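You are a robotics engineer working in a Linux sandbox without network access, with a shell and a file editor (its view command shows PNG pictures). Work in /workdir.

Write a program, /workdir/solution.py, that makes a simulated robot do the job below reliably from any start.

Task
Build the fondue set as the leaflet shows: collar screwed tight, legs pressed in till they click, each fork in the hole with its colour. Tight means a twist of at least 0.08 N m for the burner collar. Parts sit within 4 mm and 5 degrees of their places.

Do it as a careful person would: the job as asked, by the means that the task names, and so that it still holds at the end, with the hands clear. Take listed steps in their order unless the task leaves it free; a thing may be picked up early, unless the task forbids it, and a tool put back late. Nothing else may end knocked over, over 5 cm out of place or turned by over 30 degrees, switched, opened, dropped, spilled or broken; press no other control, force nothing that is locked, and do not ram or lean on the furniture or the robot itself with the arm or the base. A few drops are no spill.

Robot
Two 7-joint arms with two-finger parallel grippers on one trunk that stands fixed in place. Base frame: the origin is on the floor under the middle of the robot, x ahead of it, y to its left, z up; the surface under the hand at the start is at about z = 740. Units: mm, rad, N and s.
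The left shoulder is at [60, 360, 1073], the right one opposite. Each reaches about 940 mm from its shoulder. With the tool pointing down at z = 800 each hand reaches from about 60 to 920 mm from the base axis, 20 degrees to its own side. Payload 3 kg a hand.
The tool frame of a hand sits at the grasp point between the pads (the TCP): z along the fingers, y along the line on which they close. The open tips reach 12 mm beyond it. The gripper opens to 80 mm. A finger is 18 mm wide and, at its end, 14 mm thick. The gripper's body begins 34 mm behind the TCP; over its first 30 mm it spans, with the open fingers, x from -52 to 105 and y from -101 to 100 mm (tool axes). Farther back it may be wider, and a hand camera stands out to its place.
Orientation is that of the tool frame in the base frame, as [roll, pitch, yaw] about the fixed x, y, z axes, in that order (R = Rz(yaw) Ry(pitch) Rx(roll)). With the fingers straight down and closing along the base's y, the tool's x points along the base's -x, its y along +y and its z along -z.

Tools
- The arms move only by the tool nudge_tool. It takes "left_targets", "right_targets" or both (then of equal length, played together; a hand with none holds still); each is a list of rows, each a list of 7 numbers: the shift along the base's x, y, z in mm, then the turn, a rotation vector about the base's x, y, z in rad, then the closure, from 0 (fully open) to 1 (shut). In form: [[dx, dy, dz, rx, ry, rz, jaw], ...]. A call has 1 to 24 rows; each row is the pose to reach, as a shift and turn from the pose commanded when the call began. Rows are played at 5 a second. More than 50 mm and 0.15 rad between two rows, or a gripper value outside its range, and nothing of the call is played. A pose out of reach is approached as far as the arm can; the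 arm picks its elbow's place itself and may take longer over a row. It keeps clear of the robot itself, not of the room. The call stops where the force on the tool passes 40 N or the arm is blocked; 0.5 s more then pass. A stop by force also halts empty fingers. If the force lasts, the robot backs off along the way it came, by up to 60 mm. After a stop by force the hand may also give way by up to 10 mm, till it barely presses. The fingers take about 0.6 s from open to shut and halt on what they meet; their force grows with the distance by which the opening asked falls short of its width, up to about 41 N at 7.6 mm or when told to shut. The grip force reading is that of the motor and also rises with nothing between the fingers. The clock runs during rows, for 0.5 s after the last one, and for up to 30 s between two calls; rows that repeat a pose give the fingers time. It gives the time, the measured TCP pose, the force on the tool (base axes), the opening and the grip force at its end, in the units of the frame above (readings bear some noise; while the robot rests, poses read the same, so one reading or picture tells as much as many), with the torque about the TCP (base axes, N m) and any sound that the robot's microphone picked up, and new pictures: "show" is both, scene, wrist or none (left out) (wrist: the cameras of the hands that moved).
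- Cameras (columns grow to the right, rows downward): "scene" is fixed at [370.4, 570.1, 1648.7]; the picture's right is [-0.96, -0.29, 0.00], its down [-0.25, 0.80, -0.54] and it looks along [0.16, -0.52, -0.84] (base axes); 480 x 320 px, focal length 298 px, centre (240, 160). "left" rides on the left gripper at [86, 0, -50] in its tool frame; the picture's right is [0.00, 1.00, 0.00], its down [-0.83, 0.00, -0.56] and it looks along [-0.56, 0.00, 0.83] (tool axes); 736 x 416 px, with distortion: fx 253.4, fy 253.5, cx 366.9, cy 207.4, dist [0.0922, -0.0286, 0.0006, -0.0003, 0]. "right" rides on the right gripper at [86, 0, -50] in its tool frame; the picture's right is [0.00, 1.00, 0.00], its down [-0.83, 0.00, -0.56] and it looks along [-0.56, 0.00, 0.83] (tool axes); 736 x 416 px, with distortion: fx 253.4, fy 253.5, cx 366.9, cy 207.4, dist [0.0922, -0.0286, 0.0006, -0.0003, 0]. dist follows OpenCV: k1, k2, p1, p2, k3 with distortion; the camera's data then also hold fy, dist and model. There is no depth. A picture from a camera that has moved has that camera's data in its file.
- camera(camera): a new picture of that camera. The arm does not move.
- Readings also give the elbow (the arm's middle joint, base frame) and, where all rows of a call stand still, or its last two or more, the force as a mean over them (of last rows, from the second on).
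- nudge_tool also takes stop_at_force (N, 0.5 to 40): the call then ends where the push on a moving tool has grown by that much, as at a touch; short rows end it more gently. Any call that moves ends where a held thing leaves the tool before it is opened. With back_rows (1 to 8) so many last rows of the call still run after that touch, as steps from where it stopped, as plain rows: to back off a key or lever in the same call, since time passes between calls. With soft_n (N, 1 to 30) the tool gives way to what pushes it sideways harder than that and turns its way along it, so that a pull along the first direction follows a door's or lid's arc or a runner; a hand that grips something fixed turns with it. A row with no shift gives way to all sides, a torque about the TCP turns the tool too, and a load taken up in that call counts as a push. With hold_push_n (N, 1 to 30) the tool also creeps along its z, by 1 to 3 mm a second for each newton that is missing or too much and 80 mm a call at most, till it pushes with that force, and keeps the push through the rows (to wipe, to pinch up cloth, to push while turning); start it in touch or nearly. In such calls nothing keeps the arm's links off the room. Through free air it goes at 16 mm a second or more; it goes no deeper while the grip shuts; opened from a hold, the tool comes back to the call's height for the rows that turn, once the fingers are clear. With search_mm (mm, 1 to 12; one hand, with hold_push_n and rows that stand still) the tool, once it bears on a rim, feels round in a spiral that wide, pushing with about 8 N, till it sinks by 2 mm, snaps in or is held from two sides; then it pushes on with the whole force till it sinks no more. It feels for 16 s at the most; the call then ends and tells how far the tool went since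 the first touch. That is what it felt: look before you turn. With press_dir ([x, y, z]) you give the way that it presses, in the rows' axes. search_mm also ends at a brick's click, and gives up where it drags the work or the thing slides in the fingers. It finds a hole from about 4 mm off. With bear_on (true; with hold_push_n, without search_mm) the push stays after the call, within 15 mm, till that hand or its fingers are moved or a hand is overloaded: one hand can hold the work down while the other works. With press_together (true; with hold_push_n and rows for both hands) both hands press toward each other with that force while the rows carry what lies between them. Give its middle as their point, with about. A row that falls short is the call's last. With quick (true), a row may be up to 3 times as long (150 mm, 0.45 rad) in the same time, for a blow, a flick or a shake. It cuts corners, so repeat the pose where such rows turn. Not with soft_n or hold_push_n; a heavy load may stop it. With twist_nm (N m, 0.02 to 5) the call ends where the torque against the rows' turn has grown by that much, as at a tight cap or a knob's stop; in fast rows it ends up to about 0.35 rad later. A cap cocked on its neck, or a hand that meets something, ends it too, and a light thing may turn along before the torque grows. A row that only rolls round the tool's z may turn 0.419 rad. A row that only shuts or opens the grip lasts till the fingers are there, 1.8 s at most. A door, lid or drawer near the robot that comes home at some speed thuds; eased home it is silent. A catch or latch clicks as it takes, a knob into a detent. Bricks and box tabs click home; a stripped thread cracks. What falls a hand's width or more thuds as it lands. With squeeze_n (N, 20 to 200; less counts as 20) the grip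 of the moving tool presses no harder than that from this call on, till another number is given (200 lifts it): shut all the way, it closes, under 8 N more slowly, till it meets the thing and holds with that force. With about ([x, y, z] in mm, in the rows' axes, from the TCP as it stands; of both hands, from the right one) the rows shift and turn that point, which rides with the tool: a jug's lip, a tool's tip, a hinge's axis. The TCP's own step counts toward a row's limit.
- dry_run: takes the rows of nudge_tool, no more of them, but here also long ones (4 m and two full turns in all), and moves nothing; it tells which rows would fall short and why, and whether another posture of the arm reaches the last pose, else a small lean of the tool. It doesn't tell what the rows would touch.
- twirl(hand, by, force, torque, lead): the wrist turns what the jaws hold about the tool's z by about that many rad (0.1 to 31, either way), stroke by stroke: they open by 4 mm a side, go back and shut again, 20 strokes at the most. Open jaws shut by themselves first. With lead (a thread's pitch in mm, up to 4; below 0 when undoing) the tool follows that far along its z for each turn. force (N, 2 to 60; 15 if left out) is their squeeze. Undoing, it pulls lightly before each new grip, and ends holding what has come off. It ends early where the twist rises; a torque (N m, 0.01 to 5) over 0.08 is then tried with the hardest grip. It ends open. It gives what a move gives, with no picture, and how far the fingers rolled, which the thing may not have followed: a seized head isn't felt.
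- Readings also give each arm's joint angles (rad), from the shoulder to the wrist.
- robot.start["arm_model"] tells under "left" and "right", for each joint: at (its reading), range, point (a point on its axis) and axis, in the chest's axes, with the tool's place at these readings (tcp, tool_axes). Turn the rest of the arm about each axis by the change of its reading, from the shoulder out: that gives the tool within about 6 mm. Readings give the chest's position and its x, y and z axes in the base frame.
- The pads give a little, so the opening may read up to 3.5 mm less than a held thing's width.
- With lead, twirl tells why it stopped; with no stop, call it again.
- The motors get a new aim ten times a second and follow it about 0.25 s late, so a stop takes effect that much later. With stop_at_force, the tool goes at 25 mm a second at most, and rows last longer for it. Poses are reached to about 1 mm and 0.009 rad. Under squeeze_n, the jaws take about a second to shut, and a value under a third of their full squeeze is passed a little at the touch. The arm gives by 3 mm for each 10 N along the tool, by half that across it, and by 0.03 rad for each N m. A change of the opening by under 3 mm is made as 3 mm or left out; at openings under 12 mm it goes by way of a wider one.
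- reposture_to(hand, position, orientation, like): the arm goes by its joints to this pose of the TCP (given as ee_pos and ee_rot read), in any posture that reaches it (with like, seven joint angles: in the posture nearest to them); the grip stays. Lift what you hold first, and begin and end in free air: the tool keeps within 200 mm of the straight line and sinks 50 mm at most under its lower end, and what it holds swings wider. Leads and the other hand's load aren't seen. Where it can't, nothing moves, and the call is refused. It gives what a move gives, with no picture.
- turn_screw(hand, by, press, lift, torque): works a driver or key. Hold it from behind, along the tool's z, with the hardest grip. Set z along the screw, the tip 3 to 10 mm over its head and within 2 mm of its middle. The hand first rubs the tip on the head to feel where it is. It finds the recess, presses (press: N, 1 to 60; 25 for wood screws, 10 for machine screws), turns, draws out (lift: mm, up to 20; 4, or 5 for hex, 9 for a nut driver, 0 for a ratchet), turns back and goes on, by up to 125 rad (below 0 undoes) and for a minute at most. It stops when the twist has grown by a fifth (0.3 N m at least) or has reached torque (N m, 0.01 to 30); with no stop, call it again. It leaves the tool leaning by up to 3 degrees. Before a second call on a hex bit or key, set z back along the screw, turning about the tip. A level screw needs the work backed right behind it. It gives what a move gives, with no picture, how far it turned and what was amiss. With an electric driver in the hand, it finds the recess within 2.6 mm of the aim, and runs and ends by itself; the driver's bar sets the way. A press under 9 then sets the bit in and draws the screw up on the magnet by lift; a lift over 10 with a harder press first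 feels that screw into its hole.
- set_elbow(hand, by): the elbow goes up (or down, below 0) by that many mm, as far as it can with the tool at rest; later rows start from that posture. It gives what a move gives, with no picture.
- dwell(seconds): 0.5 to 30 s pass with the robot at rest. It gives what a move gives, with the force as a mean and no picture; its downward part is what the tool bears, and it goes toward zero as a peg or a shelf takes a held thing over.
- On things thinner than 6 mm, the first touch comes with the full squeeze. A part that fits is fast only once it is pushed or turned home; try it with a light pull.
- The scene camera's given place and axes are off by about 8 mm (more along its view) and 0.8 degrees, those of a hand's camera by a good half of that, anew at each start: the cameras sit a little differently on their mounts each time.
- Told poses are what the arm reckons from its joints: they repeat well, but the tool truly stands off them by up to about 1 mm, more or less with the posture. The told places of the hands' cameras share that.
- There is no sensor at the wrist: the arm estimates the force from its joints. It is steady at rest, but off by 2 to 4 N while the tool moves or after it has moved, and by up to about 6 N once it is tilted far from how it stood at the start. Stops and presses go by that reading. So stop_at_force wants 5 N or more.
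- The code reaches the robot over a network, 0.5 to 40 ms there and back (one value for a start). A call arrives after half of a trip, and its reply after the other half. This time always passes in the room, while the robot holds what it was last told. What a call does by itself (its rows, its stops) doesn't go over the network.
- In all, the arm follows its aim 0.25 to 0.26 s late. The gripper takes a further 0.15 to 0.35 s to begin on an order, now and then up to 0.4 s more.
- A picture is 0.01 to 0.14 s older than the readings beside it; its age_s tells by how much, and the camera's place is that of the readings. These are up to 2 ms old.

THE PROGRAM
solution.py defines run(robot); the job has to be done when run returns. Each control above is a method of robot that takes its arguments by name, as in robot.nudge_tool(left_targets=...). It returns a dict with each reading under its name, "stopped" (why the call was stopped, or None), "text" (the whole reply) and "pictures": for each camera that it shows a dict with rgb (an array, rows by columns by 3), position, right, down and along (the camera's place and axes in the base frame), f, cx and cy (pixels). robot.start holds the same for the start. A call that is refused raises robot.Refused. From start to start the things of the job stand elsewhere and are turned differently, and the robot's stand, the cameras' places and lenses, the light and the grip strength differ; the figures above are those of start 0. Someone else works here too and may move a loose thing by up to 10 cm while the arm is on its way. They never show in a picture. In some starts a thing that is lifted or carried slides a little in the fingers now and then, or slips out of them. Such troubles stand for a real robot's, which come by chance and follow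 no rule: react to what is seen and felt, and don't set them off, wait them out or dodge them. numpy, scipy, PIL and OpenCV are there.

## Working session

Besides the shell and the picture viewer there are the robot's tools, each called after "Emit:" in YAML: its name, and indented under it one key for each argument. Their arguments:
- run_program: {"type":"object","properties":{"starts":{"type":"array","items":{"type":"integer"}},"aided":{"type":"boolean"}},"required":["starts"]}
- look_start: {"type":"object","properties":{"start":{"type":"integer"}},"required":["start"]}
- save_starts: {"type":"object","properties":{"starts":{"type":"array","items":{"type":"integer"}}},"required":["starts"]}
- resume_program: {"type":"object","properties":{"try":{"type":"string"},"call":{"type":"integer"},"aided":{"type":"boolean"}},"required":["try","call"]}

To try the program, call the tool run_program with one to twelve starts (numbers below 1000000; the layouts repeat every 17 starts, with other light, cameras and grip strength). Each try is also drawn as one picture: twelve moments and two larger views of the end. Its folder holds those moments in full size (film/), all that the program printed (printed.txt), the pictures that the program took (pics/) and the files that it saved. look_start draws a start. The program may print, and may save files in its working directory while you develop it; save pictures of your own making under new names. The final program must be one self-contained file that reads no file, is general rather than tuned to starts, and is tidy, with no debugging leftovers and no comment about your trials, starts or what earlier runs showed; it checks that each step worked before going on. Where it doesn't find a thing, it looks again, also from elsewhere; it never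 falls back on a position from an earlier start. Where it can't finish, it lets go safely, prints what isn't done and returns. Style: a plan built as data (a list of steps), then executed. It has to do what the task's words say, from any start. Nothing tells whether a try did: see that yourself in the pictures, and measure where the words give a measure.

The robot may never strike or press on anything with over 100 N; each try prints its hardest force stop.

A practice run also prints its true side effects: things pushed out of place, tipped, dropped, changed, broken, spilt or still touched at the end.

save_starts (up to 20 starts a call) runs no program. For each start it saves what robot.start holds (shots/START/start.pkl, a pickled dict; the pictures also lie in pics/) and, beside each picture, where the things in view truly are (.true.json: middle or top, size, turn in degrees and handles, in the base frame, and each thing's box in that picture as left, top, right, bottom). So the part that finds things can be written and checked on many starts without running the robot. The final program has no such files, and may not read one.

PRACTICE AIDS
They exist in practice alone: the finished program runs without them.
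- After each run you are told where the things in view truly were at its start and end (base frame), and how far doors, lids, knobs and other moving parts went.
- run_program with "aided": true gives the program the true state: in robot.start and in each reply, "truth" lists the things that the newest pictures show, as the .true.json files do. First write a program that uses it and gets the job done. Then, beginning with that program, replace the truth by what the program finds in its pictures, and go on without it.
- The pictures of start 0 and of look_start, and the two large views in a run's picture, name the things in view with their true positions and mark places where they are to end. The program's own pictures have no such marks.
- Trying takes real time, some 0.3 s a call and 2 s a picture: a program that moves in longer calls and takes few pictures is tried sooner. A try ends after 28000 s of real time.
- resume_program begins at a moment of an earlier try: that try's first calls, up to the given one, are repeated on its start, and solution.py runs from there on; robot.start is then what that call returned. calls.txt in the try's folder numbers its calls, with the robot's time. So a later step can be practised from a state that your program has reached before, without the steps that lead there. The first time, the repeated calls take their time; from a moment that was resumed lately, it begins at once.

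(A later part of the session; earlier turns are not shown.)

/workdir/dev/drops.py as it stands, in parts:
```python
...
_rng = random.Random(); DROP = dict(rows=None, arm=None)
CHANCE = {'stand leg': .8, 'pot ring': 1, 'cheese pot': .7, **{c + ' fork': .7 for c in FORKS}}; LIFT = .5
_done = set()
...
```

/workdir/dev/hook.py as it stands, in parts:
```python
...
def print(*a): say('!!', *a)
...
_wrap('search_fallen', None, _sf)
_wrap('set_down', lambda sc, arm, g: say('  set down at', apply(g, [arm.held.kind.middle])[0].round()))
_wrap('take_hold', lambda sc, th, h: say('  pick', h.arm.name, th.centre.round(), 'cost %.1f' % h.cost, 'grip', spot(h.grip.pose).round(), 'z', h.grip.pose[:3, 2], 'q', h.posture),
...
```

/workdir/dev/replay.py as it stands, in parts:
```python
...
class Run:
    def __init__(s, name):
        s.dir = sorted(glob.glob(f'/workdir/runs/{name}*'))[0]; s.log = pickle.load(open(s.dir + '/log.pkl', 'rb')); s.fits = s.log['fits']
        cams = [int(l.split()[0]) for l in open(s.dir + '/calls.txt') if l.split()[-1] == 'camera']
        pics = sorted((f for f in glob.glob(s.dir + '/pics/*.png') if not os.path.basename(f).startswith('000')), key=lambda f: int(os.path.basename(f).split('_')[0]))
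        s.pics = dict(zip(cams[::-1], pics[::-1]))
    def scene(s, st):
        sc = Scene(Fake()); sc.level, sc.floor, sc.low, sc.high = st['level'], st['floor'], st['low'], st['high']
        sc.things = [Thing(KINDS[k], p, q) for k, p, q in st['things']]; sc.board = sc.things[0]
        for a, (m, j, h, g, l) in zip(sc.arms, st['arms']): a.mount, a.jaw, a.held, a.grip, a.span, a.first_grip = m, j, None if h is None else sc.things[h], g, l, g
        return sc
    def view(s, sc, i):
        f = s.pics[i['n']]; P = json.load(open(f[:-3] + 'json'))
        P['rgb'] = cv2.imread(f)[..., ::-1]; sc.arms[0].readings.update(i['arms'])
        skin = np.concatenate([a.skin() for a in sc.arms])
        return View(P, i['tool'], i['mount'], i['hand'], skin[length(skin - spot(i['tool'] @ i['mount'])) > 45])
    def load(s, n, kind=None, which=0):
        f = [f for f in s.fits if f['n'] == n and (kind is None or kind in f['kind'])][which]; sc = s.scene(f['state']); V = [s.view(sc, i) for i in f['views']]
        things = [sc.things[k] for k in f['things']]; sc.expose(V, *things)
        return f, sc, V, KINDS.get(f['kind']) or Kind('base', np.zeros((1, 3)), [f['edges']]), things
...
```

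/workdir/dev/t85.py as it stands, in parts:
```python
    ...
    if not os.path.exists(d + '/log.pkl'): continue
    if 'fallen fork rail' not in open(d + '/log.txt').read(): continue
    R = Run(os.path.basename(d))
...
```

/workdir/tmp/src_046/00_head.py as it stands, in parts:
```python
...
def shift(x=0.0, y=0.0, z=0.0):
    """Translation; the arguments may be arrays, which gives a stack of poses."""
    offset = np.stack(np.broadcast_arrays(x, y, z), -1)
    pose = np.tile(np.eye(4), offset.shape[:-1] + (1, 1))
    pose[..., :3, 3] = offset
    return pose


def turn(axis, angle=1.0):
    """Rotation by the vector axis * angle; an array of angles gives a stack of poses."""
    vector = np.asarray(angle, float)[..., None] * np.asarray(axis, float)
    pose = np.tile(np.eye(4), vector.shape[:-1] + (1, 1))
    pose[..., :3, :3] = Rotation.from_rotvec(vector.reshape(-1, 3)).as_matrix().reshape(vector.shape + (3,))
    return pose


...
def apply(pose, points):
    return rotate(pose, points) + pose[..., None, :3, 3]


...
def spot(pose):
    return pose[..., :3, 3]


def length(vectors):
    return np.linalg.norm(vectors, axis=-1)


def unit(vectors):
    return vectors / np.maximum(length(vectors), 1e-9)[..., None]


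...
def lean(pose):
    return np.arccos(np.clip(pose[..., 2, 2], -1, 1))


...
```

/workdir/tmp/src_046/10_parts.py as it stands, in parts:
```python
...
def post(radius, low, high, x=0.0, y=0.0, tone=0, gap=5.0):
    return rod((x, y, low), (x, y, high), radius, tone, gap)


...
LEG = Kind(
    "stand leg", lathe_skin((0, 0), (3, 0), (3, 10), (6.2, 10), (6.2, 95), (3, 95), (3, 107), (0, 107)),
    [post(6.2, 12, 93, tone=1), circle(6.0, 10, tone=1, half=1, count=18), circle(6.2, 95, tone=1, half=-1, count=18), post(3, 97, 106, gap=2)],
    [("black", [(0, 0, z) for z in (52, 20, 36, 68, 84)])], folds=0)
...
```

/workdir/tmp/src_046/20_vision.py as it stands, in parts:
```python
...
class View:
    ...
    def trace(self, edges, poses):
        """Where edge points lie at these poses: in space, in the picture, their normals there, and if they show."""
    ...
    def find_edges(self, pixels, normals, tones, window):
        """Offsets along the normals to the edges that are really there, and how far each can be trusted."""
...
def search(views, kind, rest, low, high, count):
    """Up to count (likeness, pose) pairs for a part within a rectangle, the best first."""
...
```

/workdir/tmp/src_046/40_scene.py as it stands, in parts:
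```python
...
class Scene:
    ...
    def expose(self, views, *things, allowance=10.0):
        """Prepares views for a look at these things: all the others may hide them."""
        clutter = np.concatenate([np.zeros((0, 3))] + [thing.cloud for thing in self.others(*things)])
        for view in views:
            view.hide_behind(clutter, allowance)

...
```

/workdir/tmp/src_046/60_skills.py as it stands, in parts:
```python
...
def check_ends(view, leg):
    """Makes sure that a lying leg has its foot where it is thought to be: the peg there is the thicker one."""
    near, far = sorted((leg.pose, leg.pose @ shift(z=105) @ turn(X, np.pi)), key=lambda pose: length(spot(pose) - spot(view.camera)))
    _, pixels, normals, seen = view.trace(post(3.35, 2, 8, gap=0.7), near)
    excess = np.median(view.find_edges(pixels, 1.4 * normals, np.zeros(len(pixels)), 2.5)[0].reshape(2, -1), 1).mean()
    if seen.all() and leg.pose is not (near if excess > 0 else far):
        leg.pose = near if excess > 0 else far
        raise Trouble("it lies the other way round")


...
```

View /workdir/tmp/a.png

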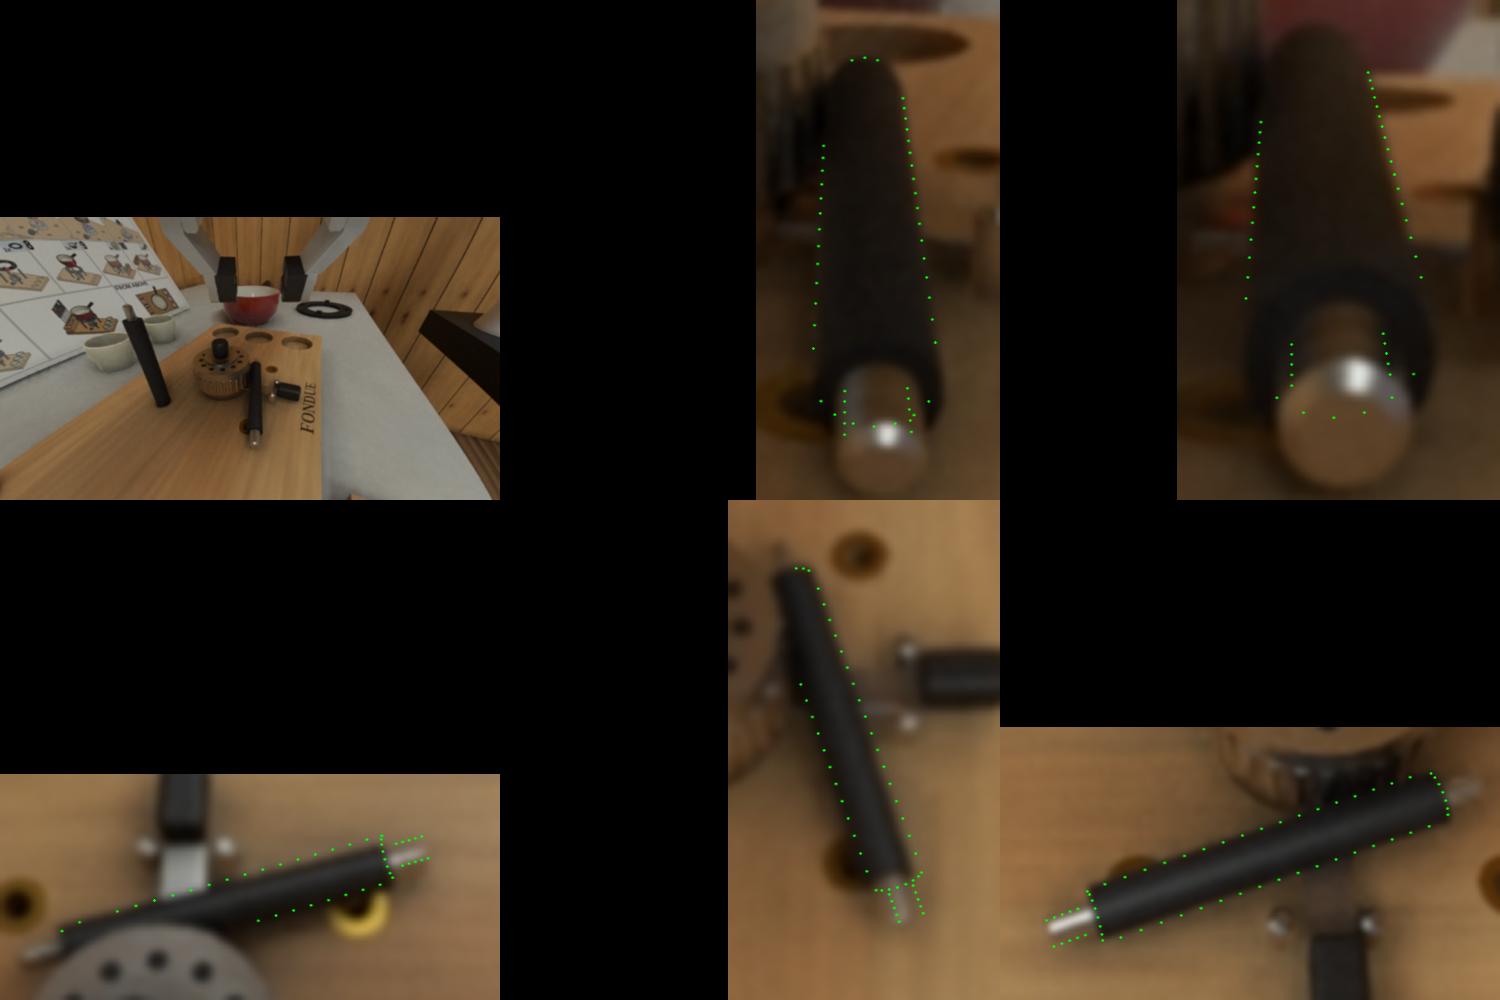

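```bash
cd /workdir/dev; cat > t88.py <<'E'
from replay import *
R = Run('046_start145')
for n in (295, 297, 299):
    f, sc, V, kind, th = R.load(n, 'leg', 1)
    leg = th[0]; leg.pose = f['best']; view = V[-1]
    near, far = sorted((leg.pose, leg.pose @ shift(z=105) @ turn(X, np.pi)), key=lambda pose: length(spot(pose) - spot(view.camera)))
    _, pixels, normals, seen = view.trace(post(3.35, 2, 8, gap=0.7), near)
    e = view.find_edges(pixels, 1.4 * normals, np.zeros(len(pixels)), 2.5)[0].reshape(2, -1)
    print(n, near is leg.pose, seen.mean(), e, np.median(e, 1).mean(), 'dist', length(spot(near) - spot(view.camera)), 'cos', near[:3, 2] @ unit(spot(near) - spot(view.camera)), length(normals).mean())
E
python3 t88.py; cat ../src/20_vision.py
```

```text
295 False 1.0 [[-0.26 -0.15 -0.03  0.15  0.43  0.54  0.66  0.77  0.84]
 [ 1.06  0.99  0.87  0.76  0.74  0.72  0.67  0.62  0.58]] 0.5807888060808182 dist 145.78534435284558 cos 0.4785079792888514 1.0
297 False 1.0 [[ 0.23  0.29  0.29  0.26  0.14  0.07  0.01 -0.05 -0.18]
 [ 1.37  1.79  1.85  1.92  1.96  2.01  2.04  2.03  2.02]] 1.051215048879385 dist 92.37325755934062 cos 0.8110593780025113 1.0
299 False 1.0 [[-3.53 -3.63  1.3  -4.   -1.7  -1.75 -1.9  -1.97 -1.95]
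 [ 0.58  0.72  0.87  1.05  1.13  1.21  1.21  1.25  1.26]] -0.41263996809720993 dist 81.17656714003435 cos 0.933396103058913 1.0


# -------------------------------------------------------------------------------------------- vision

# Each colour is a box in (brightness, redness, yellowness), all relative to the table's white.
COLOURS = {
    "black": ((0.0, -0.12, -0.15), (0.42, 0.16, 0.22)),
    "soot": ((0.0, -0.12, -0.15), (0.36, 0.07, 0.1)),
    "dim": ((0.0, -0.12, -0.15), (0.6, 0.16, 0.22)),
    "any": ((0, -1, -1), (9, 1, 1)),
    "light": ((0.4, -1, -1), (9, 1, 1)),
    "table": ((0.55, -0.04, -0.04), (9, 0.04, 0.05)),
    "white": ((0.7, -0.04, -0.04), (9, 0.05, 0.08)),
    "beige": ((0.25, -0.03, 0.025), (1.1, 0.06, 0.16)),
    "wood": ((0.35, 0.06, 0.1), (1.3, 0.2, 0.28)),
    "red": ((0.15, 0.27, 0.0), (1.2, 1, 0.36)),
    "yellow": ((0.4, -0.02, 0.22), (1.3, 0.15, 0.6)),
    "green": ((0.15, -1, 0.0), (1.2, -0.06, 0.4)),
    "blue": ((0.15, -1, -1), (1.2, 0.0, -0.1)),
    "purple": ((0.15, 0.07, -1), (1.2, 0.3, -0.04)),
}
COLOUR_BLUR = np.array([0.12, 0.025, 0.025], np.float32)
NEAREST = 35.0      # what is closer to a camera does not show properly


def resemblance(shades, colour):
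    low, high = np.array(COLOURS[colour], np.float32)
    outside = np.maximum(np.maximum(low - shades, shades - high), 0) / COLOUR_BLUR
    return np.exp(-(outside ** 2).sum(-1))


class View:
    """A picture of a hand camera, with the pose of that hand."""

    def __init__(self, picture, tool, mount, hand, robot_skin):
        self.tool, self.mount, self.hand, self.robot_skin = tool, mount, hand, robot_skin
        self.focal = np.array([picture["f"], picture.get("fy", picture["f"])], np.float32)
        self.centre = np.array([picture["cx"], picture["cy"]], np.float32)
        self.lens = [float(k) for k in picture.get("dist", np.zeros(5))]
        self.image = cv2.GaussianBlur(np.asarray(picture["rgb"], np.float32), (0, 0), 0.7)
        self.size = np.array(self.image.shape[1::-1])
        self.veil = None
        self.slack = np.array((0.4, 0.4, 0.4, 0.001, 0.001, 0.001))       # how far the camera may be off

    @property
    def camera(self):
        return self.tool @ self.mount

    @cached_property
    def shades(self):
        bright = self.image.mean(-1)
        tint = np.ptp(self.image, axis=-1) / (bright + 1)
        pale = (bright >= np.percentile(bright, 40)) & (bright > 50)
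        pale &= tint <= np.percentile(tint[pale], 25)
        red, green, blue = np.moveaxis(self.image / np.median(self.image[pale], 0), -1, 0)
        total = red + green + blue
        return np.stack([total / 3, (red - green) / (total + 0.1), ((red + green) / 2 - blue) / (total + 0.1)], -1)

    @cached_property
    def slopes(self):
        """Per pixel: the edge's direction as a doubled angle, scaled by how clear it is, and the slope of brightness."""
        dx, dy = (cv2.Sobel(self.image, cv2.CV_32F, *order) for order in ((1, 0), (0, 1)))
        xx, yy, xy = (cv2.GaussianBlur((a * b).sum(-1), (0, 0), 0.9) for a, b in ((dx, dx), (dy, dy), (dx, dy)))
        power = xx + yy + max(8 * np.median(xx + yy), 1500)
        return np.stack([(xx - yy) / power, 2 * xy / power, dx.sum(-1), dy.sum(-1)], -1)

    def project(self, points):
        """Pixels and depths of points, and which of them lie in the picture."""
        camera = self.camera.astype(points.dtype)
        x, y, depth = np.moveaxis((points - spot(camera)) @ camera[:3, :3], -1, 0)
        x, y = np.clip(np.stack([x, y]) / np.maximum(depth, 1), -2, 2)
        k1, k2, p1, p2, k3 = self.lens
        r2 = x * x + y * y
        gain = 1 + r2 * (k1 + r2 * (k2 + r2 * k3))
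        u = (x * gain + 2 * p1 * x * y + p2 * (r2 + 2 * x * x)) * self.focal[0] + self.centre[0]
        v = (y * gain + 2 * p2 * x * y + p1 * (r2 + 2 * y * y)) * self.focal[1] + self.centre[1]
        inside = (depth > 12) & (r2 < 3) & (u > 1) & (v > 1) & (u < self.size[0] - 2) & (v < self.size[1] - 2)
        return np.stack([u, v], -1), depth, inside

    def sample(self, layer, pixels):
        u, v = (np.clip(pixels[..., k] + 0.5, 0, self.size[k] - 1).astype(np.int32) for k in (0, 1))
        return layer[v, u]

    def hide_behind(self, clutter, allowance):
        """From now on, ignore what lies more than the allowance behind the robot or these surface points."""
        pixels, depth, inside = self.project(np.r_[self.robot_skin, clutter].astype(np.float32))
        self.veil = np.full(self.image.shape[:2], 1e4, np.float32)
        bands = (12, 45, 70, 110, 180, 300, 2000)
        for near, far in zip(bands, bands[1:]):
            chosen = inside & (depth >= near) & (depth < far)
            layer = np.full_like(self.veil, 1e4)
            np.minimum.at(layer, tuple(np.rint(pixels[chosen, ::-1]).astype(int).T), depth[chosen] + allowance)
            width = int(2.5 * self.focal[0] / max(near, 30)) * 2 + 1
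            self.veil = np.minimum(self.veil, cv2.erode(layer, np.ones((width, width), np.uint8)))

    def sight(self, points):
        pixels, depth, inside = self.project(points)
        return pixels, inside & (depth > NEAREST) & (depth < self.sample(self.veil, pixels))

    def trace(self, edges, poses):
        """Where edge points lie at these poses: in space, in the picture, their normals there, and if they show."""
        points, tangents = apply(poses, edges[:, :3]), rotate(poses, edges[:, 3:6])
        to_eye = spot(self.camera).astype(points.dtype) - points
        across, limb = np.cross(tangents, to_eye), edges[:, 9:10]
        ratio = np.minimum(limb / (length(across)[..., None] + 1e-3), 1)
        across = unit(across)
        points = points + limb * (across * np.sqrt(1 - ratio ** 2) + np.cross(across, tangents) * ratio)
        pixels, seen = self.sight(points)
        along = unit(self.project(points + tangents)[0] - pixels)
        seen &= ((rotate(poses, edges[:, 6:9]) * unit(to_eye)).sum(-1) >= 0.2 * length(edges[:, 6:9])) & (ratio[..., 0] < 0.8)
        return points, pixels, np.stack([-along[..., 1], along[..., 0]], -1), seen

    def blank_out(self, edges, pose):
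        """Takes the edges of a known thing out of the picture, so that nothing else is credited with them."""
        points, pixels, normals, seen = self.trace(edges, pose)
        along = normals[:, ::-1] * (4, -4) * self.focal / length(points - spot(self.camera))[:, None]
        cv2.polylines(self.slopes, np.rint(np.stack([pixels - along, pixels + along], 1)[seen]).astype(np.int32), False, 0, 3)

    def silhouette(self, colour):
        """Leaves nothing of the picture but the shapes that have this colour."""
        self.image = cv2.cvtColor(200 - 100 * resemblance(self.shades, colour), cv2.COLOR_GRAY2RGB)

    def edge_support(self, edges, poses):
        """For each pose: how clearly the picture bears the visible edges out (0 to 1), and the share that is visible."""
        if poses.ndim == 3 and len(poses) * len(edges) > 100_000:       # in halves, to spare memory
            return np.hstack([self.edge_support(edges, half) for half in np.array_split(poses, 2)])
        _, pixels, normals, seen = self.trace(edges, poses.astype(np.float32))
        cos2, sin2, dx, dy = np.moveaxis(self.sample(self.slopes, pixels), -1, 0)
        nx, ny = np.moveaxis(normals, -1, 0)
        tones = edges[:, 10] * (edges[:, 10] != WIRE)
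        support = np.maximum(cos2 * (nx * nx - ny * ny) + 2 * sin2 * nx * ny, 0) * (tones * (nx * dx + ny * dy) >= 0)
        return (support * seen).sum(-1) / (seen.sum(-1) + min(5, 0.05 * len(edges))), seen.mean(-1)

    def colour_at(self, colour, points):
        """How well the colour at points agrees (0 to 1); what cannot be seen counts as fair."""
        pixels, seen = self.sight(points)
        return np.where(seen, resemblance(self.sample(self.shades, pixels), colour), 0.6)

    def find_edges(self, pixels, normals, tones, window):
        """Offsets along the normals to the edges that are really there, and how far each can be trusted."""
        steps = np.arange(-np.ceil(window) - 3.5, np.ceil(window) + 3.6, 0.5)
        probe = pixels[:, None] + steps[:, None] * normals[:, None]
        along = normals[:, None, ::-1] * (1, -1)
        profile = sum(cv2.remap(self.image, (probe + k * along).astype(np.float32), None, cv2.INTER_CUBIC) for k in (-1, 0, 1)) / 3
        rise, middle = profile[:, 6:-4] - profile[:, 4:-6], profile[:, 5:-5]
        ridge = np.sqrt(np.maximum(((middle - profile[:, :-10]) * (middle - profile[:, 10:])).sum(-1), 0))
        strength = np.where(tones[:, None] == WIRE, ridge, length(rise) * (tones[:, None] * rise.sum(-1) >= 0))
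        before, here, after, steps = strength[:, :-2], strength[:, 1:-1], strength[:, 2:], steps[6:-6]
        peaks = np.where((here >= before) & (here > after), here, 0)
        best = np.arange(len(pixels)), np.argmax(np.sqrt(peaks) * np.exp(-0.5 * (steps / window) ** 2), 1)
        fine = 0.25 * (before - after)[best] / np.minimum((before - 2 * here + after)[best], -1e-6)
        return steps[best[1]] + np.clip(fine, -0.5, 0.5), np.clip((peaks[best] - 2) / 10, 0, 1)


def twist(amounts):
    return shift(*np.moveaxis(amounts[..., :3], -1, 0)) @ turn(amounts[..., 3:])


@dataclass
class Guess:
    """A part's supposed pose, and how far it may be off along and about the axes of a frame."""
    kind: Kind
    pose: np.ndarray
    slack: tuple
    frame: np.ndarray = None
    change: np.ndarray = field(default_factory=lambda: np.zeros(6))
    veils: dict = field(default_factory=dict)       # the views that count for it, if not all, and what hides it in each
    merit: float = None                             # its likeness once it is fitted, unless it is out of sight

    def __post_init__(self):
        self.slack = np.array(self.slack, float)
        if self.frame is None:
            self.frame = shift(*apply(self.pose, [self.kind.middle])[0])

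    def changed_by(self, change):
        return self.frame @ twist(change) @ inverse(self.frame) @ self.pose

    @property
    def best(self):
        return self.changed_by(self.change)

    def refuted(self, least):
        return self.merit is not None and self.merit < least


def resting(mm, rad):
    return mm, mm, 0.3, 0.003, 0.003, rad


def home_in(views, guess, rounds=4, count=400):
    """Tries poses all over the guess's slack, then ever closer around the best one."""
    noise = np.random.default_rng(0).standard_normal((rounds, count, 6))
    noise[:, 0] = 0
    edges = guess.kind.edges[::1 + len(guess.kind.edges) // 160]
    for k in range(rounds):
        changes = guess.change + noise[k] * guess.slack * 0.45 ** k
        poses = guess.changed_by(changes)
        supports, shares = np.stack([view.edge_support(edges, poses) for view in views], 1)
        merit = (supports * shares).sum(0) / (shares.sum(0) + 0.05) - 0.004 * ((changes / guess.slack) ** 2).sum(1)
        guess.change = changes[np.argmax(merit)]


def adjust(views, guesses, windows=(2.5, 1.8, 1.3, 1.0), mount_slack=None):
    """Least squares on the edges, for the guesses and the cameras together.

    Each view may be a little off by itself; with mount_slack the views of a hand share one error. Returns the fitted mounts.
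    """
    cameras = [view.hand if mount_slack else view for view in views]
    slots = [len(guesses) + cameras.index(camera) for camera in cameras]
    mounts = [view.mount for view in views]
    state = np.array([guess.change for guess in guesses] + [np.zeros(6)] * len(views))
    stiffness = np.concatenate([guess.slack for guess in guesses] + [mount_slack or view.slack for view in views]) ** -2.0

    def effect(slopes, points, frame_):
        return np.c_[slopes @ frame_[:3, :3], np.cross(points - spot(frame_), slopes) @ frame_[:3, :3]]

    for window in np.repeat(windows, 2):
        normal, pull = np.diag(stiffness), -stiffness * state.ravel()
        for (view, slot), (index, guess) in product(zip(views, slots), enumerate(guesses)):
            if guess.veils and view not in guess.veils:
                continue
            view.veil = guess.veils.get(view, view.veil)
            *traced, seen = view.trace(guess.kind.edges, guess.best)
            points, pixels, normals = (column[seen] for column in traced)
            if not seen.any():
                continue
            zoom = np.clip(100 / length(points - spot(view.camera)), 1, 4)[:, None]
            offsets, trust = view.find_edges(pixels, normals * zoom, guess.kind.edges[seen, 10], window)
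            weights = trust / (1 + (offsets / (0.35 * window)) ** 2)
            slopes = ((view.project(points[:, None] + 0.1 * np.eye(3))[0] - pixels[:, None]) * normals[:, None]).sum(-1) / 0.1 / zoom
            rows = np.zeros((len(points),) + state.shape)
            rows[:, index] = effect(slopes, points, guess.frame @ shift(*guess.change[:3]))
            rows[:, slot] = -effect(slopes, points, view.camera)
            rows = rows.reshape(len(points), -1)
            normal += (rows.T * weights) @ rows
            pull += rows.T @ (weights * offsets)
        state = state + np.linalg.solve(normal, pull).reshape(state.shape)
        for guess, change in zip(guesses, state):
            guess.change = change
        for view, mount, slot in zip(views, mounts, slots):
            view.mount = mount @ twist(state[slot])
    fitted = [view.mount for view in views]
    for view, mount in zip(views, mounts):
        view.mount = mount
    return fitted


@contextmanager
def remounted(views, mounts):
    """Lets the views have other mounts for a while."""
    former = [view.mount for view in views]
    for view, mount in zip(views, mounts):
        view.mount = mount
    yield
    for view, mount in zip(views, former):
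        view.mount = mount


def likeness(views, kind, poses, close=False):
    """How well the views agree with the part at each pose (0 to 1); near and full views count most.

    In close views, with the hand's shadow on it, colour counts for less and a glimpse of the part will do.
    """
    total = weight = seen = 0
    for view in views:
        support, share = view.edge_support(kind.edges, poses)
        colours = [view.colour_at(colour, apply(poses, points)).mean(-1) for colour, points in kind.swatches]
        tint = 0.7 + 0.3 * np.mean(colours, 0) if close else 0.2 + 0.4 * np.mean(colours, 0) + 0.4 * np.min(colours, 0)
        worth = (share * 300 / length(spot(view.camera) - apply(poses, [kind.middle])[..., 0, :])) ** 2
        total, weight, seen = total + worth * support * tint, weight + worth, np.maximum(seen, share)
    return total / (weight + 1e-9) * np.minimum(1, seen / (0.05 if close else 0.55))


def best_apart(kind, poses, merits, count):
    """Indices of the best poses, leaving out those that lie where a better one does."""
    corners = apply(poses, kind.middle + np.outer((-0.5, 0.5), Z if kind.folds == 0 else X) * kind.radius * (kind.folds < 2))
    left, chosen = np.argsort(-merits), []
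    while len(left) and len(chosen) < count:
        chosen.append(left[0])
        left = left[length(corners[left] - corners[left[0]]).max(-1) > 15]
    return chosen


def sweep(view, kind, rest, low, high, count):
    """The likeliest poses of a part that lies like rest within a rectangle, judged from one view."""
    marks = [(colour, point) for colour, points in kind.swatches for point in apply(rest, points)]
    anchor = spot(rest) if kind.hub else marks[0][1]
    gap = 2.5 if kind.hub else max(2.5, kind.radius / 60)
    grid = np.stack(np.meshgrid(*(np.arange(a, b, gap) for a, b in zip(low, high)), anchor[2]), -1).reshape(-1, 3)
    grid = grid[length(grid - spot(view.camera)) < 520].astype(np.float32)
    if kind.hub:
        hub, grid = np.concatenate(kind.outlines[:kind.hub], dtype=np.float32), grid[view.project(grid)[2]]
        for samples, keep in ((10, 3000), (100, 100)):
            support, share = view.edge_support(hub[::1 + len(hub) // samples], shift(*(grid - anchor).T) @ rest)
            grid = grid[np.argsort(-support * np.minimum(share, 0.6))[:keep]]
    else:
        grid = grid[view.colour_at(marks[0][0], grid) > 0.65]
    swing = kind.swing / kind.folds if kind.folds else np.pi * (lean(rest) > 0.1)
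    arm = length(apply(rest, kind.edges[:, :3])[:, :2] - anchor[:2]).max()
    turns = turn(Z, np.linspace(-swing, swing, int(swing * arm / gap) + 1, endpoint=False))
    places, yaws = np.divmod(np.arange(len(grid) * len(turns)), len(turns))
    flaws = np.zeros(len(places))
    for colour, point in marks:
        flaws += 1 - view.colour_at(colour, grid[places] + np.float32(rotate(turns, [point - anchor])[:, 0])[yaws])
        keep = flaws <= max(0.8, np.median(flaws)) if len(flaws) > 15000 else slice(None)
        places, yaws, flaws = places[keep], yaws[keep], flaws[keep]
    poses = shift(*grid[places].T) @ (turns @ shift(*-anchor) @ rest)[yaws]
    on_table = ((spot(poses)[:, :2] > low) & (spot(poses)[:, :2] < high)).all(1)
    poses, colours = poses[on_table], np.maximum(1 - 1.5 * flaws[on_table] / len(marks), 0)
    if not len(poses):
        return []
    for samples, keep in ((20, 600), (160, 200)):
        support, share = view.edge_support(kind.edges[::1 + len(kind.edges) // samples], poses)
        merits = support * np.minimum(share / 0.4, 1) * colours
        order = np.argsort(-merits)[:keep]
        poses, colours, merits = poses[order], colours[order], merits[order]
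    return [poses[k] for k in best_apart(kind, poses, merits, count)]


def search(views, kind, rest, low, high, count):
    """Up to count (likeness, pose) pairs for a part within a rectangle, the best first."""
    poses = np.array([pose for view in views for pose in sweep(view, kind, rest, low, high, count + 1)])
    found = []
    for k in best_apart(kind, poses, likeness(views, kind, poses), count + 3) if len(poses) else ():
        guess = Guess(kind, poses[k], resting(3, 3 / kind.radius))
        near = [view for view in views if view.edge_support(kind.edges, poses[k])[1] > 0.15]
        if near:
            home_in(near, guess, 2, 150)
            adjust(near, [guess], windows=(2, 1.2))
            found.append(guess.best)
    if not found:
        return []
    merits = likeness(views, kind, np.array(found))
    return [(merits[k], found[k]) for k in best_apart(kind, np.array(found), merits, count)]


def table_outline(views, height):
    """The low and high corner of the table's top, from where its colour shows."""
    xs, ys = np.arange(100.0, 1300, 5), np.arange(-1100.0, 1100, 5)
    grid = np.stack(np.meshgrid(xs, ys, height, indexing="ij"), -1)[:, :, 0]
    votes = np.zeros(grid.shape[:2])
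    for view in views:
        pixels, seen = view.sight(grid)
        pale = resemblance(view.sample(view.shades, pixels), "table")
        votes += seen * (pale - 0.4) / length(grid - spot(view.camera)) ** 3
    top = cv2.morphologyEx((votes > 0).astype(np.uint8), cv2.MORPH_OPEN, np.ones((7, 7), np.uint8))
    _, labels, stats, _ = cv2.connectedComponentsWithStats(top)
    top = labels == 1 + np.argmax(stats[1:, cv2.CC_STAT_AREA])
    columns = top[:, top.any(0)]
    front, back = np.percentile(columns.argmax(0), 25), np.percentile(len(xs) - 1 - columns[::-1].argmax(0), 40)
    return np.array([xs[int(front)], ys[top.any(0)][0]]), np.array([xs[int(back)], ys[top.any(0)][-1]])


def calibrate(close, far, board_poses):
    """Fits the board and the cameras' mounts to the close views, from each first guess, and then to the far views too.

    Returns (likeness, board, mounts).
    """
    def fitted(views, pose, windows):
        guess = Guess(BOARD, pose, (20, 20, 10, 0.001, 0.001, 0.1))
        mounts = adjust(views, [guess], windows, (8, 8, 15, 0.02, 0.02, 0.02))
        with remounted(views, mounts):
            return likeness(views, BOARD, guess.best), guess.best, {view.hand: view.mount for view in views}

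    _, pose, mounts = max((fitted(close, pose, (14, 12, 10, 8, 6, 4, 3, 2)) for pose in board_poses), key=lambda result: result[0])
    with remounted(close + far, [mounts[view.hand] for view in close + far]):
        return fitted(close + far, pose, (8, 6, 5, 4, 3, 2, 1.5, 1))
```

```bash
cd /workdir/dev; cat > t88.py <<'E'
from replay import *
import re
for d in sorted(glob.glob('/workdir/runs/0[34]*_start*')):
    if not os.path.exists(d + '/log.pkl') or not os.path.exists(d + '/log.txt'): continue
    L = open(d + '/log.txt').read().split('\n')
    if not any('found again stand leg' in l and int(re.search(r'lean (\d+)', l).group(1)) > 40 for l in L): continue
    try: R = Run(os.path.basename(d))
    except Exception as e: print(d, e); continue
    starts = [i for i, l in enumerate(L) if '  pick ' in l]
    for i in starts:
        j = next((j for j in range(i + 1, len(L)) if 'picked' in L[j] or '!!' in L[j]), None)
        if j is None: continue
        a, b = (int(L[k][1:L[k].index(']')]) for k in (i, j))
        fs = [f for f in R.fits if a < f['n'] <= b and f['kind'] == 'stand leg' and lean(f['best']) > 0.6 and f['m'] is not None]
        if not fs or 'cost' not in L[i]: continue
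        c = np.array(re.search(r'\[([-\d. ]+)\] cost', L[i]).group(1).split(), float)
        fs = [f for f in fs if length(apply(f['best'], [LEG.middle])[0] - c) < 12]
        if not fs: continue
        out = []
        try:
            sc = R.scene(fs[-1]['state']); pose = fs[-1]['best']
            for n in sorted({f['n'] for f in fs}):
                f = [f for f in fs if f['n'] == n][-1]; view = R.view(sc, f['views'][-1]); sc.expose([view], *[sc.things[k] for k in f['things']])
                near, far = sorted((pose, pose @ shift(z=105) @ turn(X, np.pi)), key=lambda p: length(spot(p) - spot(view.camera)))
                _, pixels, normals, seen = view.trace(post(3.35, 2, 8, gap=0.7), near)
                e = np.median(view.find_edges(pixels, 1.4 * normals, np.zeros(len(pixels)), 2.5)[0].reshape(2, -1), 1).mean()
                out.append('%5.2f (s%.1f d%3d c%.2f)' % (e * (1 if near is pose else -1), seen.mean(), length(spot(near) - spot(view.camera)), abs(near[:3, 2] @ unit(spot(near) - spot(view.camera)))))
        except Exception as e: out.append(repr(e)[:40])
        nxt = next((l for l in L[j:j + 400] if 'click' in l or 'snap' in l or 'other way' in l or 'set down' in l), '')
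        print(os.path.basename(d), a, ' '.join(out), '|', nxt[:6], nxt[-35:])
E
time python3 t88.py
```

```text
045_start137 199 -1.31 (s1.0 d159 c0.01) -0.92 (s1.0 d 79 c0.00) -1.15 (s1.0 d 58 c0.01) | [211]   FAILED it lies the other way round
045_start137 455 -0.58 (s1.0 d165 c0.33) -0.84 (s1.0 d 95 c0.55) -1.36 (s1.0 d 78 c0.68) | [463]   FAILED it lies the other way round
045_start138 145 -0.59 (s1.0 d165 c0.34) -0.58 (s1.0 d 98 c0.57) -0.87 (s1.0 d 80 c0.73) | [154]   FAILED it lies the other way round
046_start145 288 -0.67 (s1.0 d146 c0.49) -0.90 (s1.0 d 92 c0.81)  0.41 (s1.0 d 81 c0.93) | [351]  h the stand leg: it does not click.
046_start147 260 -1.27 (s1.0 d166 c0.36) -1.29 (s1.0 d 97 c0.61) -1.70 (s1.0 d 81 c0.73) | [273]  d leg: it lies the other way round.
046_start147 274  1.14 (s1.0 d172 c0.36)  0.74 (s1.0 d103 c0.58)  0.47 (s1.0 d 86 c0.70) | [307]  .4 -2.6 29.1] op 11.6 | heard: snap
real	0m6.679s
user	0m6.764s
sys	0m0.092s
```

```bash
cd /workdir; cat src/30_arm.py; cat dev/ed.py; cat dev/x_wall.py | head -40; cat dev/guard.py
```

```text
# ---------------------------------------------------------------------------------------------- arms

FULL_OPENING, SHUT = 80.0, 1.2
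TRUNK_FRONT = 200.0
GIVE = 0.5          # of the arm under a push, in mm for each N
FINGER = np.concatenate([box_skin((-9, 0, -6), (9, 14, 12), 3.6), box_skin((-10, 2, -34), (10, 14, -10), 5)])
FINGER[:, 1] *= 1 + (12 - FINGER[:, 2]) / 58
PALM = np.concatenate([
    box_skin((-21, -101, -107), (21, 101, -34), 7), box_skin((-22, -95, -140), (22, 95, -107), 12),
    box_skin((-52, -16, -80), (-21, 16, -36), 6), box_skin((73, -15, -78), (107, 15, -48), 6),
    np.concatenate([box_skin((x, -5, -112 + x / 2), (x + 10, 5, -96 + x / 2)) for x in range(21, 72, 10)])])
# Balls that stand for an arm: a joint, how far back from it along the link, how far inward along its axis, the radius.
LINK_BALLS = np.array([
    (6, 50, 0, 47), (6, 100, 0, 48), (6, 145, 0, 48), (5, 0, -15, 54),
    (5, 0, 0, 56), (5, 0, 45, 56), (5, 0, 82, 53), (5, 60, 70, 52), (5, 120, 60, 52), (5, 180, 35, 58), (5, 240, 5, 60), (5, 300, 0, 60),
    (3, 0, -55, 60), (3, 0, 0, 60), (3, 0, 55, 60), (2, 20, 0, 62), (2, 110, 0, 62), (2, 200, 0, 62)])
LINK_RADII = LINK_BALLS[:, 3].astype(float)
BALL = unit(box_skin((-1, -1, -1), (1, 1, 1), 0.25))


def hand_skin(opening):
    finger = FINGER + (0, opening / 2, 0)
    return np.r_[finger, finger * (1, -1, 1), PALM]


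class Arm:
    """One arm: its readings, its kinematics and the calls that move it."""

    def __init__(self, robot, name, readings):
        self.robot, self.name, self.readings = robot, name, readings
        model = robot.start["arm_model"][name]
        chest = shift(*robot.start["chest position"])
        chest[:3, :3] = np.transpose(robot.start["chest axes"])
        self.points, self.axes = apply(chest, model["point"]), unit(rotate(chest, model["axis"]))
        self.zero, (self.low, self.high) = np.array(model["at"], float), np.transpose(model["range"])
        self.tool_at_zero = chest @ shift(*model["tcp"])
        self.tool_at_zero[:3, :3] = Rotation.from_matrix(chest[:3, :3] @ np.transpose(model["tool_axes"])).as_matrix()
        self.outward = np.sign(self.axes[6] @ self.tool_at_zero[:3, 2])      # the way in which the roll axes point
        self.shoulder = self.points[0]
        self.side = np.sign(self.shoulder[1])
        picture = robot.start["pictures"][name]
        camera = shift(*picture["position"])
        camera[:3, :3] = Rotation.from_matrix(np.transpose([picture[key] for key in ("right", "down", "along")])).as_matrix()
        self.mount = inverse(self.pose) @ camera
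        self.jaw = 0.0
        self.held = None                    # the thing in the hand
        self.grip = self.first_grip = None  # the tool's pose in that thing's frame, now and when it was taken
        self.span, self.sounds = 0.0, ""    # the opening with which it was gripped, and what has been heard since

    def reading(self, key):
        return np.array(self.readings[f"{self.name}_{key}"], float)

    @property
    def pose(self):
        pose = shift(*self.reading("ee_pos"))
        pose[:3, :3] = Rotation.from_euler("xyz", self.reading("ee_rot")).as_matrix()
        return pose

    @property
    def joints(self):
        return self.reading("joint angles")

    @property
    def opening(self):
        return float(self.reading("opening"))

    @property
    def slide(self):
        return length(spot(self.grip) - spot(self.first_grip))

    def chain(self, joints):
        """For a stack of postures: a point on each joint's axis, the axes, and the tool's pose."""
        motion, points, axes = np.eye(4), [], []
        for point, axis, angles in zip(self.points, self.axes, (joints - self.zero).T):
            motion = motion @ shift(*point) @ turn(axis, angles) @ shift(*-point)
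            points.append(apply(motion, [point])[:, 0])
            axes.append(rotate(motion, [axis])[:, 0])
        return np.stack(points, 1), np.stack(axes, 1), motion @ self.tool_at_zero

    def links(self, joints):
        """Centres of the balls (LINK_RADII) that stand for the arm behind the gripper."""
        points, axes, _ = self.chain(joints)
        joint, back, inward, _ = LINK_BALLS.T
        return points[:, joint] - self.outward * back[:, None] * axes[:, joint - joint % 2] - self.side * inward[:, None] * axes[:, joint]

    def skin(self):
        balls = self.links(self.joints[None])[0, :, None] + LINK_RADII[:, None, None] * BALL
        return np.r_[apply(self.pose, hand_skin(self.opening)), balls.reshape(-1, 3)]

    def track(self, poses, joints, rounds=10):
        """Postures near the given ones for a stack of tool poses, and their leeway to the joints' limits (< 0: out of reach)."""
        low, high = np.maximum(self.low, [-9, -9, -9, 0.5, -9, -9, -9]), self.high
        for k in range(rounds):
            points, axes, tool = self.chain(joints)
            miss = np.c_[(spot(poses) - spot(tool)) / 300, turn_between(tool, poses)][..., None]
            jacobian = np.concatenate([np.cross(axes, spot(tool)[:, None] - points) / 300, axes], -1).swapaxes(1, 2)
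            ease = 0.5 * (np.exp((low - joints) / 0.3) - np.exp((joints - high) / 0.3)) - joints * (0, 0, 0.25, 0, 0.02, 0, 0)
            ease = (np.clip(ease, -0.3, 0.3) * (k < rounds - 4))[..., None]
            gram = jacobian @ jacobian.swapaxes(1, 2) + 1e-3 * np.eye(6)
            step = (ease + jacobian.swapaxes(1, 2) @ np.linalg.solve(gram, miss - jacobian @ ease))[..., 0]
            joints = np.clip(joints + step / np.maximum(1, length(step) / 0.6)[:, None], low - 0.3, high + 0.3)
        return joints, np.where(length(miss[..., 0]) < 0.01, np.minimum(joints - low, high - joints).min(1), -1)

    def solve(self, poses):
        """The easiest posture for each of a stack of tool poses, and its leeway."""
        away = spot(poses) - 150 * poses[:, :3, 2] - self.shoulder
        best, leeway = np.zeros((len(poses), 7)), np.full(len(poses), -2.0)
        for roll in (0.0, 1.5, -1.5):
            todo = np.flatnonzero((leeway < 0.3) & (length(away) < 825) & ((roll == 0) | (poses[:, 2, 2] > -0.9)))
            if not len(todo):
                continue
            joints = np.tile([0.0, 0.2, 0.0, 1.9, roll, 0.9, (self.low[6] + self.high[6]) / 2], (len(todo), 1))
            joints[:, 0] = np.arctan2(away[todo, 1], away[todo, 0]) * self.outward
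            joints[:, 6] += heading(inverse(self.chain(joints)[2]) @ poses[todo]) * self.outward
            joints, found = self.track(poses[todo], joints, 20)
            better = found > leeway[todo] + 0.1
            best[todo[better]], leeway[todo[better]] = joints[better], found[better]
        return best, leeway

    def finds_held_at(self, pose):
        self.held.pose, self.grip = pose, inverse(pose) @ self.pose

    def rows(self, poses, jaw=None):
        start = self.pose
        closure = np.full(len(poses), self.jaw if jaw is None else jaw)
        return np.c_[spot(poses) - spot(start), turn_between(start, poses), closure].tolist()

    def call(self, control, **arguments):
        try:
            reply = getattr(self.robot, control)(**arguments)
        except self.robot.Refused as refusal:
            raise Refusal(f"the {self.name} arm declined: {refusal}") from refusal
        self.readings.update(reply)
        self.sounds += str(reply.get("heard", ""))
        if self.held:
            self.held.pose = self.pose @ inverse(self.grip)
            if "left the tool" in reply["text"]:
                self.stay(5)        # the fingers may catch it again
            if self.jaw == 1 and self.opening < max(self.span - 4, SHUT):
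                self.held.lost, self.held = True, None
                raise Trouble("it slipped out of the fingers")
        if "leant on" in reply["text"]:
            raise Trouble(f"the {self.name} arm touched something")
        return reply

    def play(self, poses, **options):
        """Moves through the poses, one row each unless that is too long; returns the reply of the last call made."""
        poses = np.concatenate([glide(start, end, 46, eased=False) for start, end in zip([self.pose, *poses], poses)])
        for some in np.array_split(poses, -(-len(poses) // 21)):
            reply = self.call("nudge_tool", **{f"{self.name}_targets": self.rows(some)}, **options)
            if reply["stopped"] or length(spot(self.pose) - spot(some[-1])) > 15:
                break
        return reply

    def is_at(self, pose, mm, rad):
        return length(spot(self.pose) - spot(pose)) < mm and length(turn_between(self.pose, pose)) < rad

    def reaches(self, poses, mm, rad):
        """Moves through free air; tells whether the hand has come that close to the last pose."""
        stopped = self.play(poses)["stopped"]
        if stopped:
            raise Trouble(f"the {self.name} arm was stopped: {stopped}")
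        return self.is_at(poses[-1], mm, rad)

    def move(self, goal, pace=25.0):
        """Moves along a straight line and makes sure that the hand has arrived."""
        if not any(self.reaches(np.r_[glide(self.pose, goal, pace), [goal]], mm, rad) for mm, rad in ((2.5, 0.025), (6, 0.05))):
            raise Trouble(f"the {self.name} arm fell short")

    def feel(self, goal, force=8.0, pace=4.0):
        """Moves slowly toward the goal; tells whether something was met."""
        return bool(self.play(glide(self.pose, goal, pace, eased=False), stop_at_force=force)["stopped"])

    def stay(self, rows, **options):
        return self.call("nudge_tool", **{f"{self.name}_targets": [[0, 0, 0, 0, 0, 0, self.jaw]] * rows}, **options)

    def ease_off(self):
        """Takes back a downward push."""
        for _ in range(3):
            push = self.reading("ft_force")[2]
            if push > 4:
                self.play(raised(self.pose, GIVE * push * np.array([0.5, 1, 1])))

    def set_opening(self, opening, **options):
        self.jaw = float(np.clip(1 - opening / FULL_OPENING, 0, 1))
        return self.stay(3, **options)

    def take_posture(self, joints):
        """Moves the elbow while the tool stays about where it is; the arm may decline."""
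        with suppress(Refusal):
            self.call("reposture_to", hand=self.name, position=self.reading("ee_pos").tolist(),
                      orientation=self.reading("ee_rot").tolist(), like=joints.tolist())


def paced(distance, angle, pace, eased=True):
    """Shares of a way, one for each row, such that no row is longer than pace."""
    count = int(np.ceil(max(distance / pace, angle / (0.003 * max(pace, 20)), 1e-3))) + 2 * eased
    middles = np.arange(count) + 0.5
    steps = np.minimum(1, np.minimum(middles, count - middles) / 2) if eased else np.ones(count)
    return np.cumsum(steps) / steps.sum()


def glide(start, goal, pace, eased=True):
    """Rows along the straight line between two poses."""
    offset, rotation = spot(goal) - spot(start), turn_between(start, goal)
    shares = paced(length(offset), length(rotation), pace, eased)
    return shift(*(spot(start) + shares[:, None] * offset).T) @ turn(rotation, shares) @ shift(*-spot(start)) @ start
def sub(p, *pairs):
    p = '/workdir/' + p; s = open(p).read()
    for a, b in pairs:
        assert s.count(a) == 1, (p, a, s.count(a))
        s = s.replace(a, b)
    open(p, 'w').write(s)
def between(p, a, b, new):
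    p = '/workdir/' + p; s = open(p).read(); i = s.index(a); j = s.index(b, i + 1) if b else len(s)
    open(p, 'w').write(s[:i] + new + s[j:])
import random
_rng = random.Random()
def against(sc, th, host, half, z):
    """lays th beside a side of host and pushes it there"""
    opts = []
    for k in range(4):
        w, l = (half[0], half[1]) if k % 2 == 0 else (half[1], half[0])
        for s in np.arange(-l + 30, l - 29, 25):
            for flip in (0, np.pi):
                side = shift(*spot(host.pose)[:2], sc.level) @ turn(Z, heading(host.pose) + k * np.pi / 2) @ shift(w, s)
                pose = side @ shift(34, 0, 6.3) @ turn(Z, np.pi / 2 + flip) @ LYING @ shift(z=-th.kind.middle[2])
                near = side @ shift(8, 0, 6.3) @ turn(Z, np.pi / 2 + flip) @ LYING @ shift(z=-th.kind.middle[2])
                tree = cKDTree(np.concatenate([o.cloud for o in sc.others(th, host)]))
                if tree.query(np.r_[apply(pose, th.kind.skin), apply(near, th.kind.skin)])[0].min() > 16: opts.append((side, pose))
    _rng.shuffle(opts)
    for side, pose in opts[:40]:
        hold = best_of(map(cheapest, stances(sc, th, th.pose), stances(sc, th, pose)))
        if not hold: continue
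        mid = apply(pose, [(52 if th.kind is LEG else 168) * Z])[0]; y = apply(inverse(side), [mid])[0][1]
        G = grips(MIDDLE, 3, -6, 6, (0, np.pi), (0,))
        push = best_of(cheapest(*(Stance(Room(sc, a, sc.others(th), False), RAIL, side @ shift(x, y), G) for x in (56, 23))) for a in sc.arms)
        if not push: continue
        pick(sc, th, hold); set_down(sc, hold.arm, pose)
        arm, p = push.arm, push.pose @ push.grip.pose
        park(sc, sc.partner(arm)); arm.set_opening(0); travel(sc, arm, raised(p, 100), push.posture); arm.move(p, 15)
        arm.feel(shift(*rotate(side, -34.5 * X)) @ p, 6, 1.5); arm.move(shift(*rotate(side, 6 * X)) @ arm.pose, 3); arm.move(raised(arm.pose, 80))
        th.pose = shift(*rotate(side, -27 * X)) @ pose; th.lost = True; th.places = []
        say('!! PLACED', th.kind.name, 'at', host.kind.name, th.centre.round())
        return True
    say('!! no place')
def free_up(sc, th):
    for k in range(6):
        regain(sc, False)
        if plan_rescue(sc, th): say('!! graspable after', k); return rescue(sc, th)
        rescue(sc, th)
def dev_run(robot):
    sc = Scene(robot); survey(sc)
    block = sc.loose(LEG_BLOCK)[0]
    for th, host, half in ((sc.loose(LEG)[0], sc.board, (105, 175)), (sc.loose(FORKS['green'])[0], sc.board, (105, 175)), (sc.loose(LEG)[1], sc.board, (105, 175))):
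        try:
GUARD = 5000
class Stop(BaseException): pass
def _guard(*a, **k):
    if time.time() - _T0 > GUARD: raise Stop()
_wrap('line_up', _guard); _wrap('regain', _guard)
```

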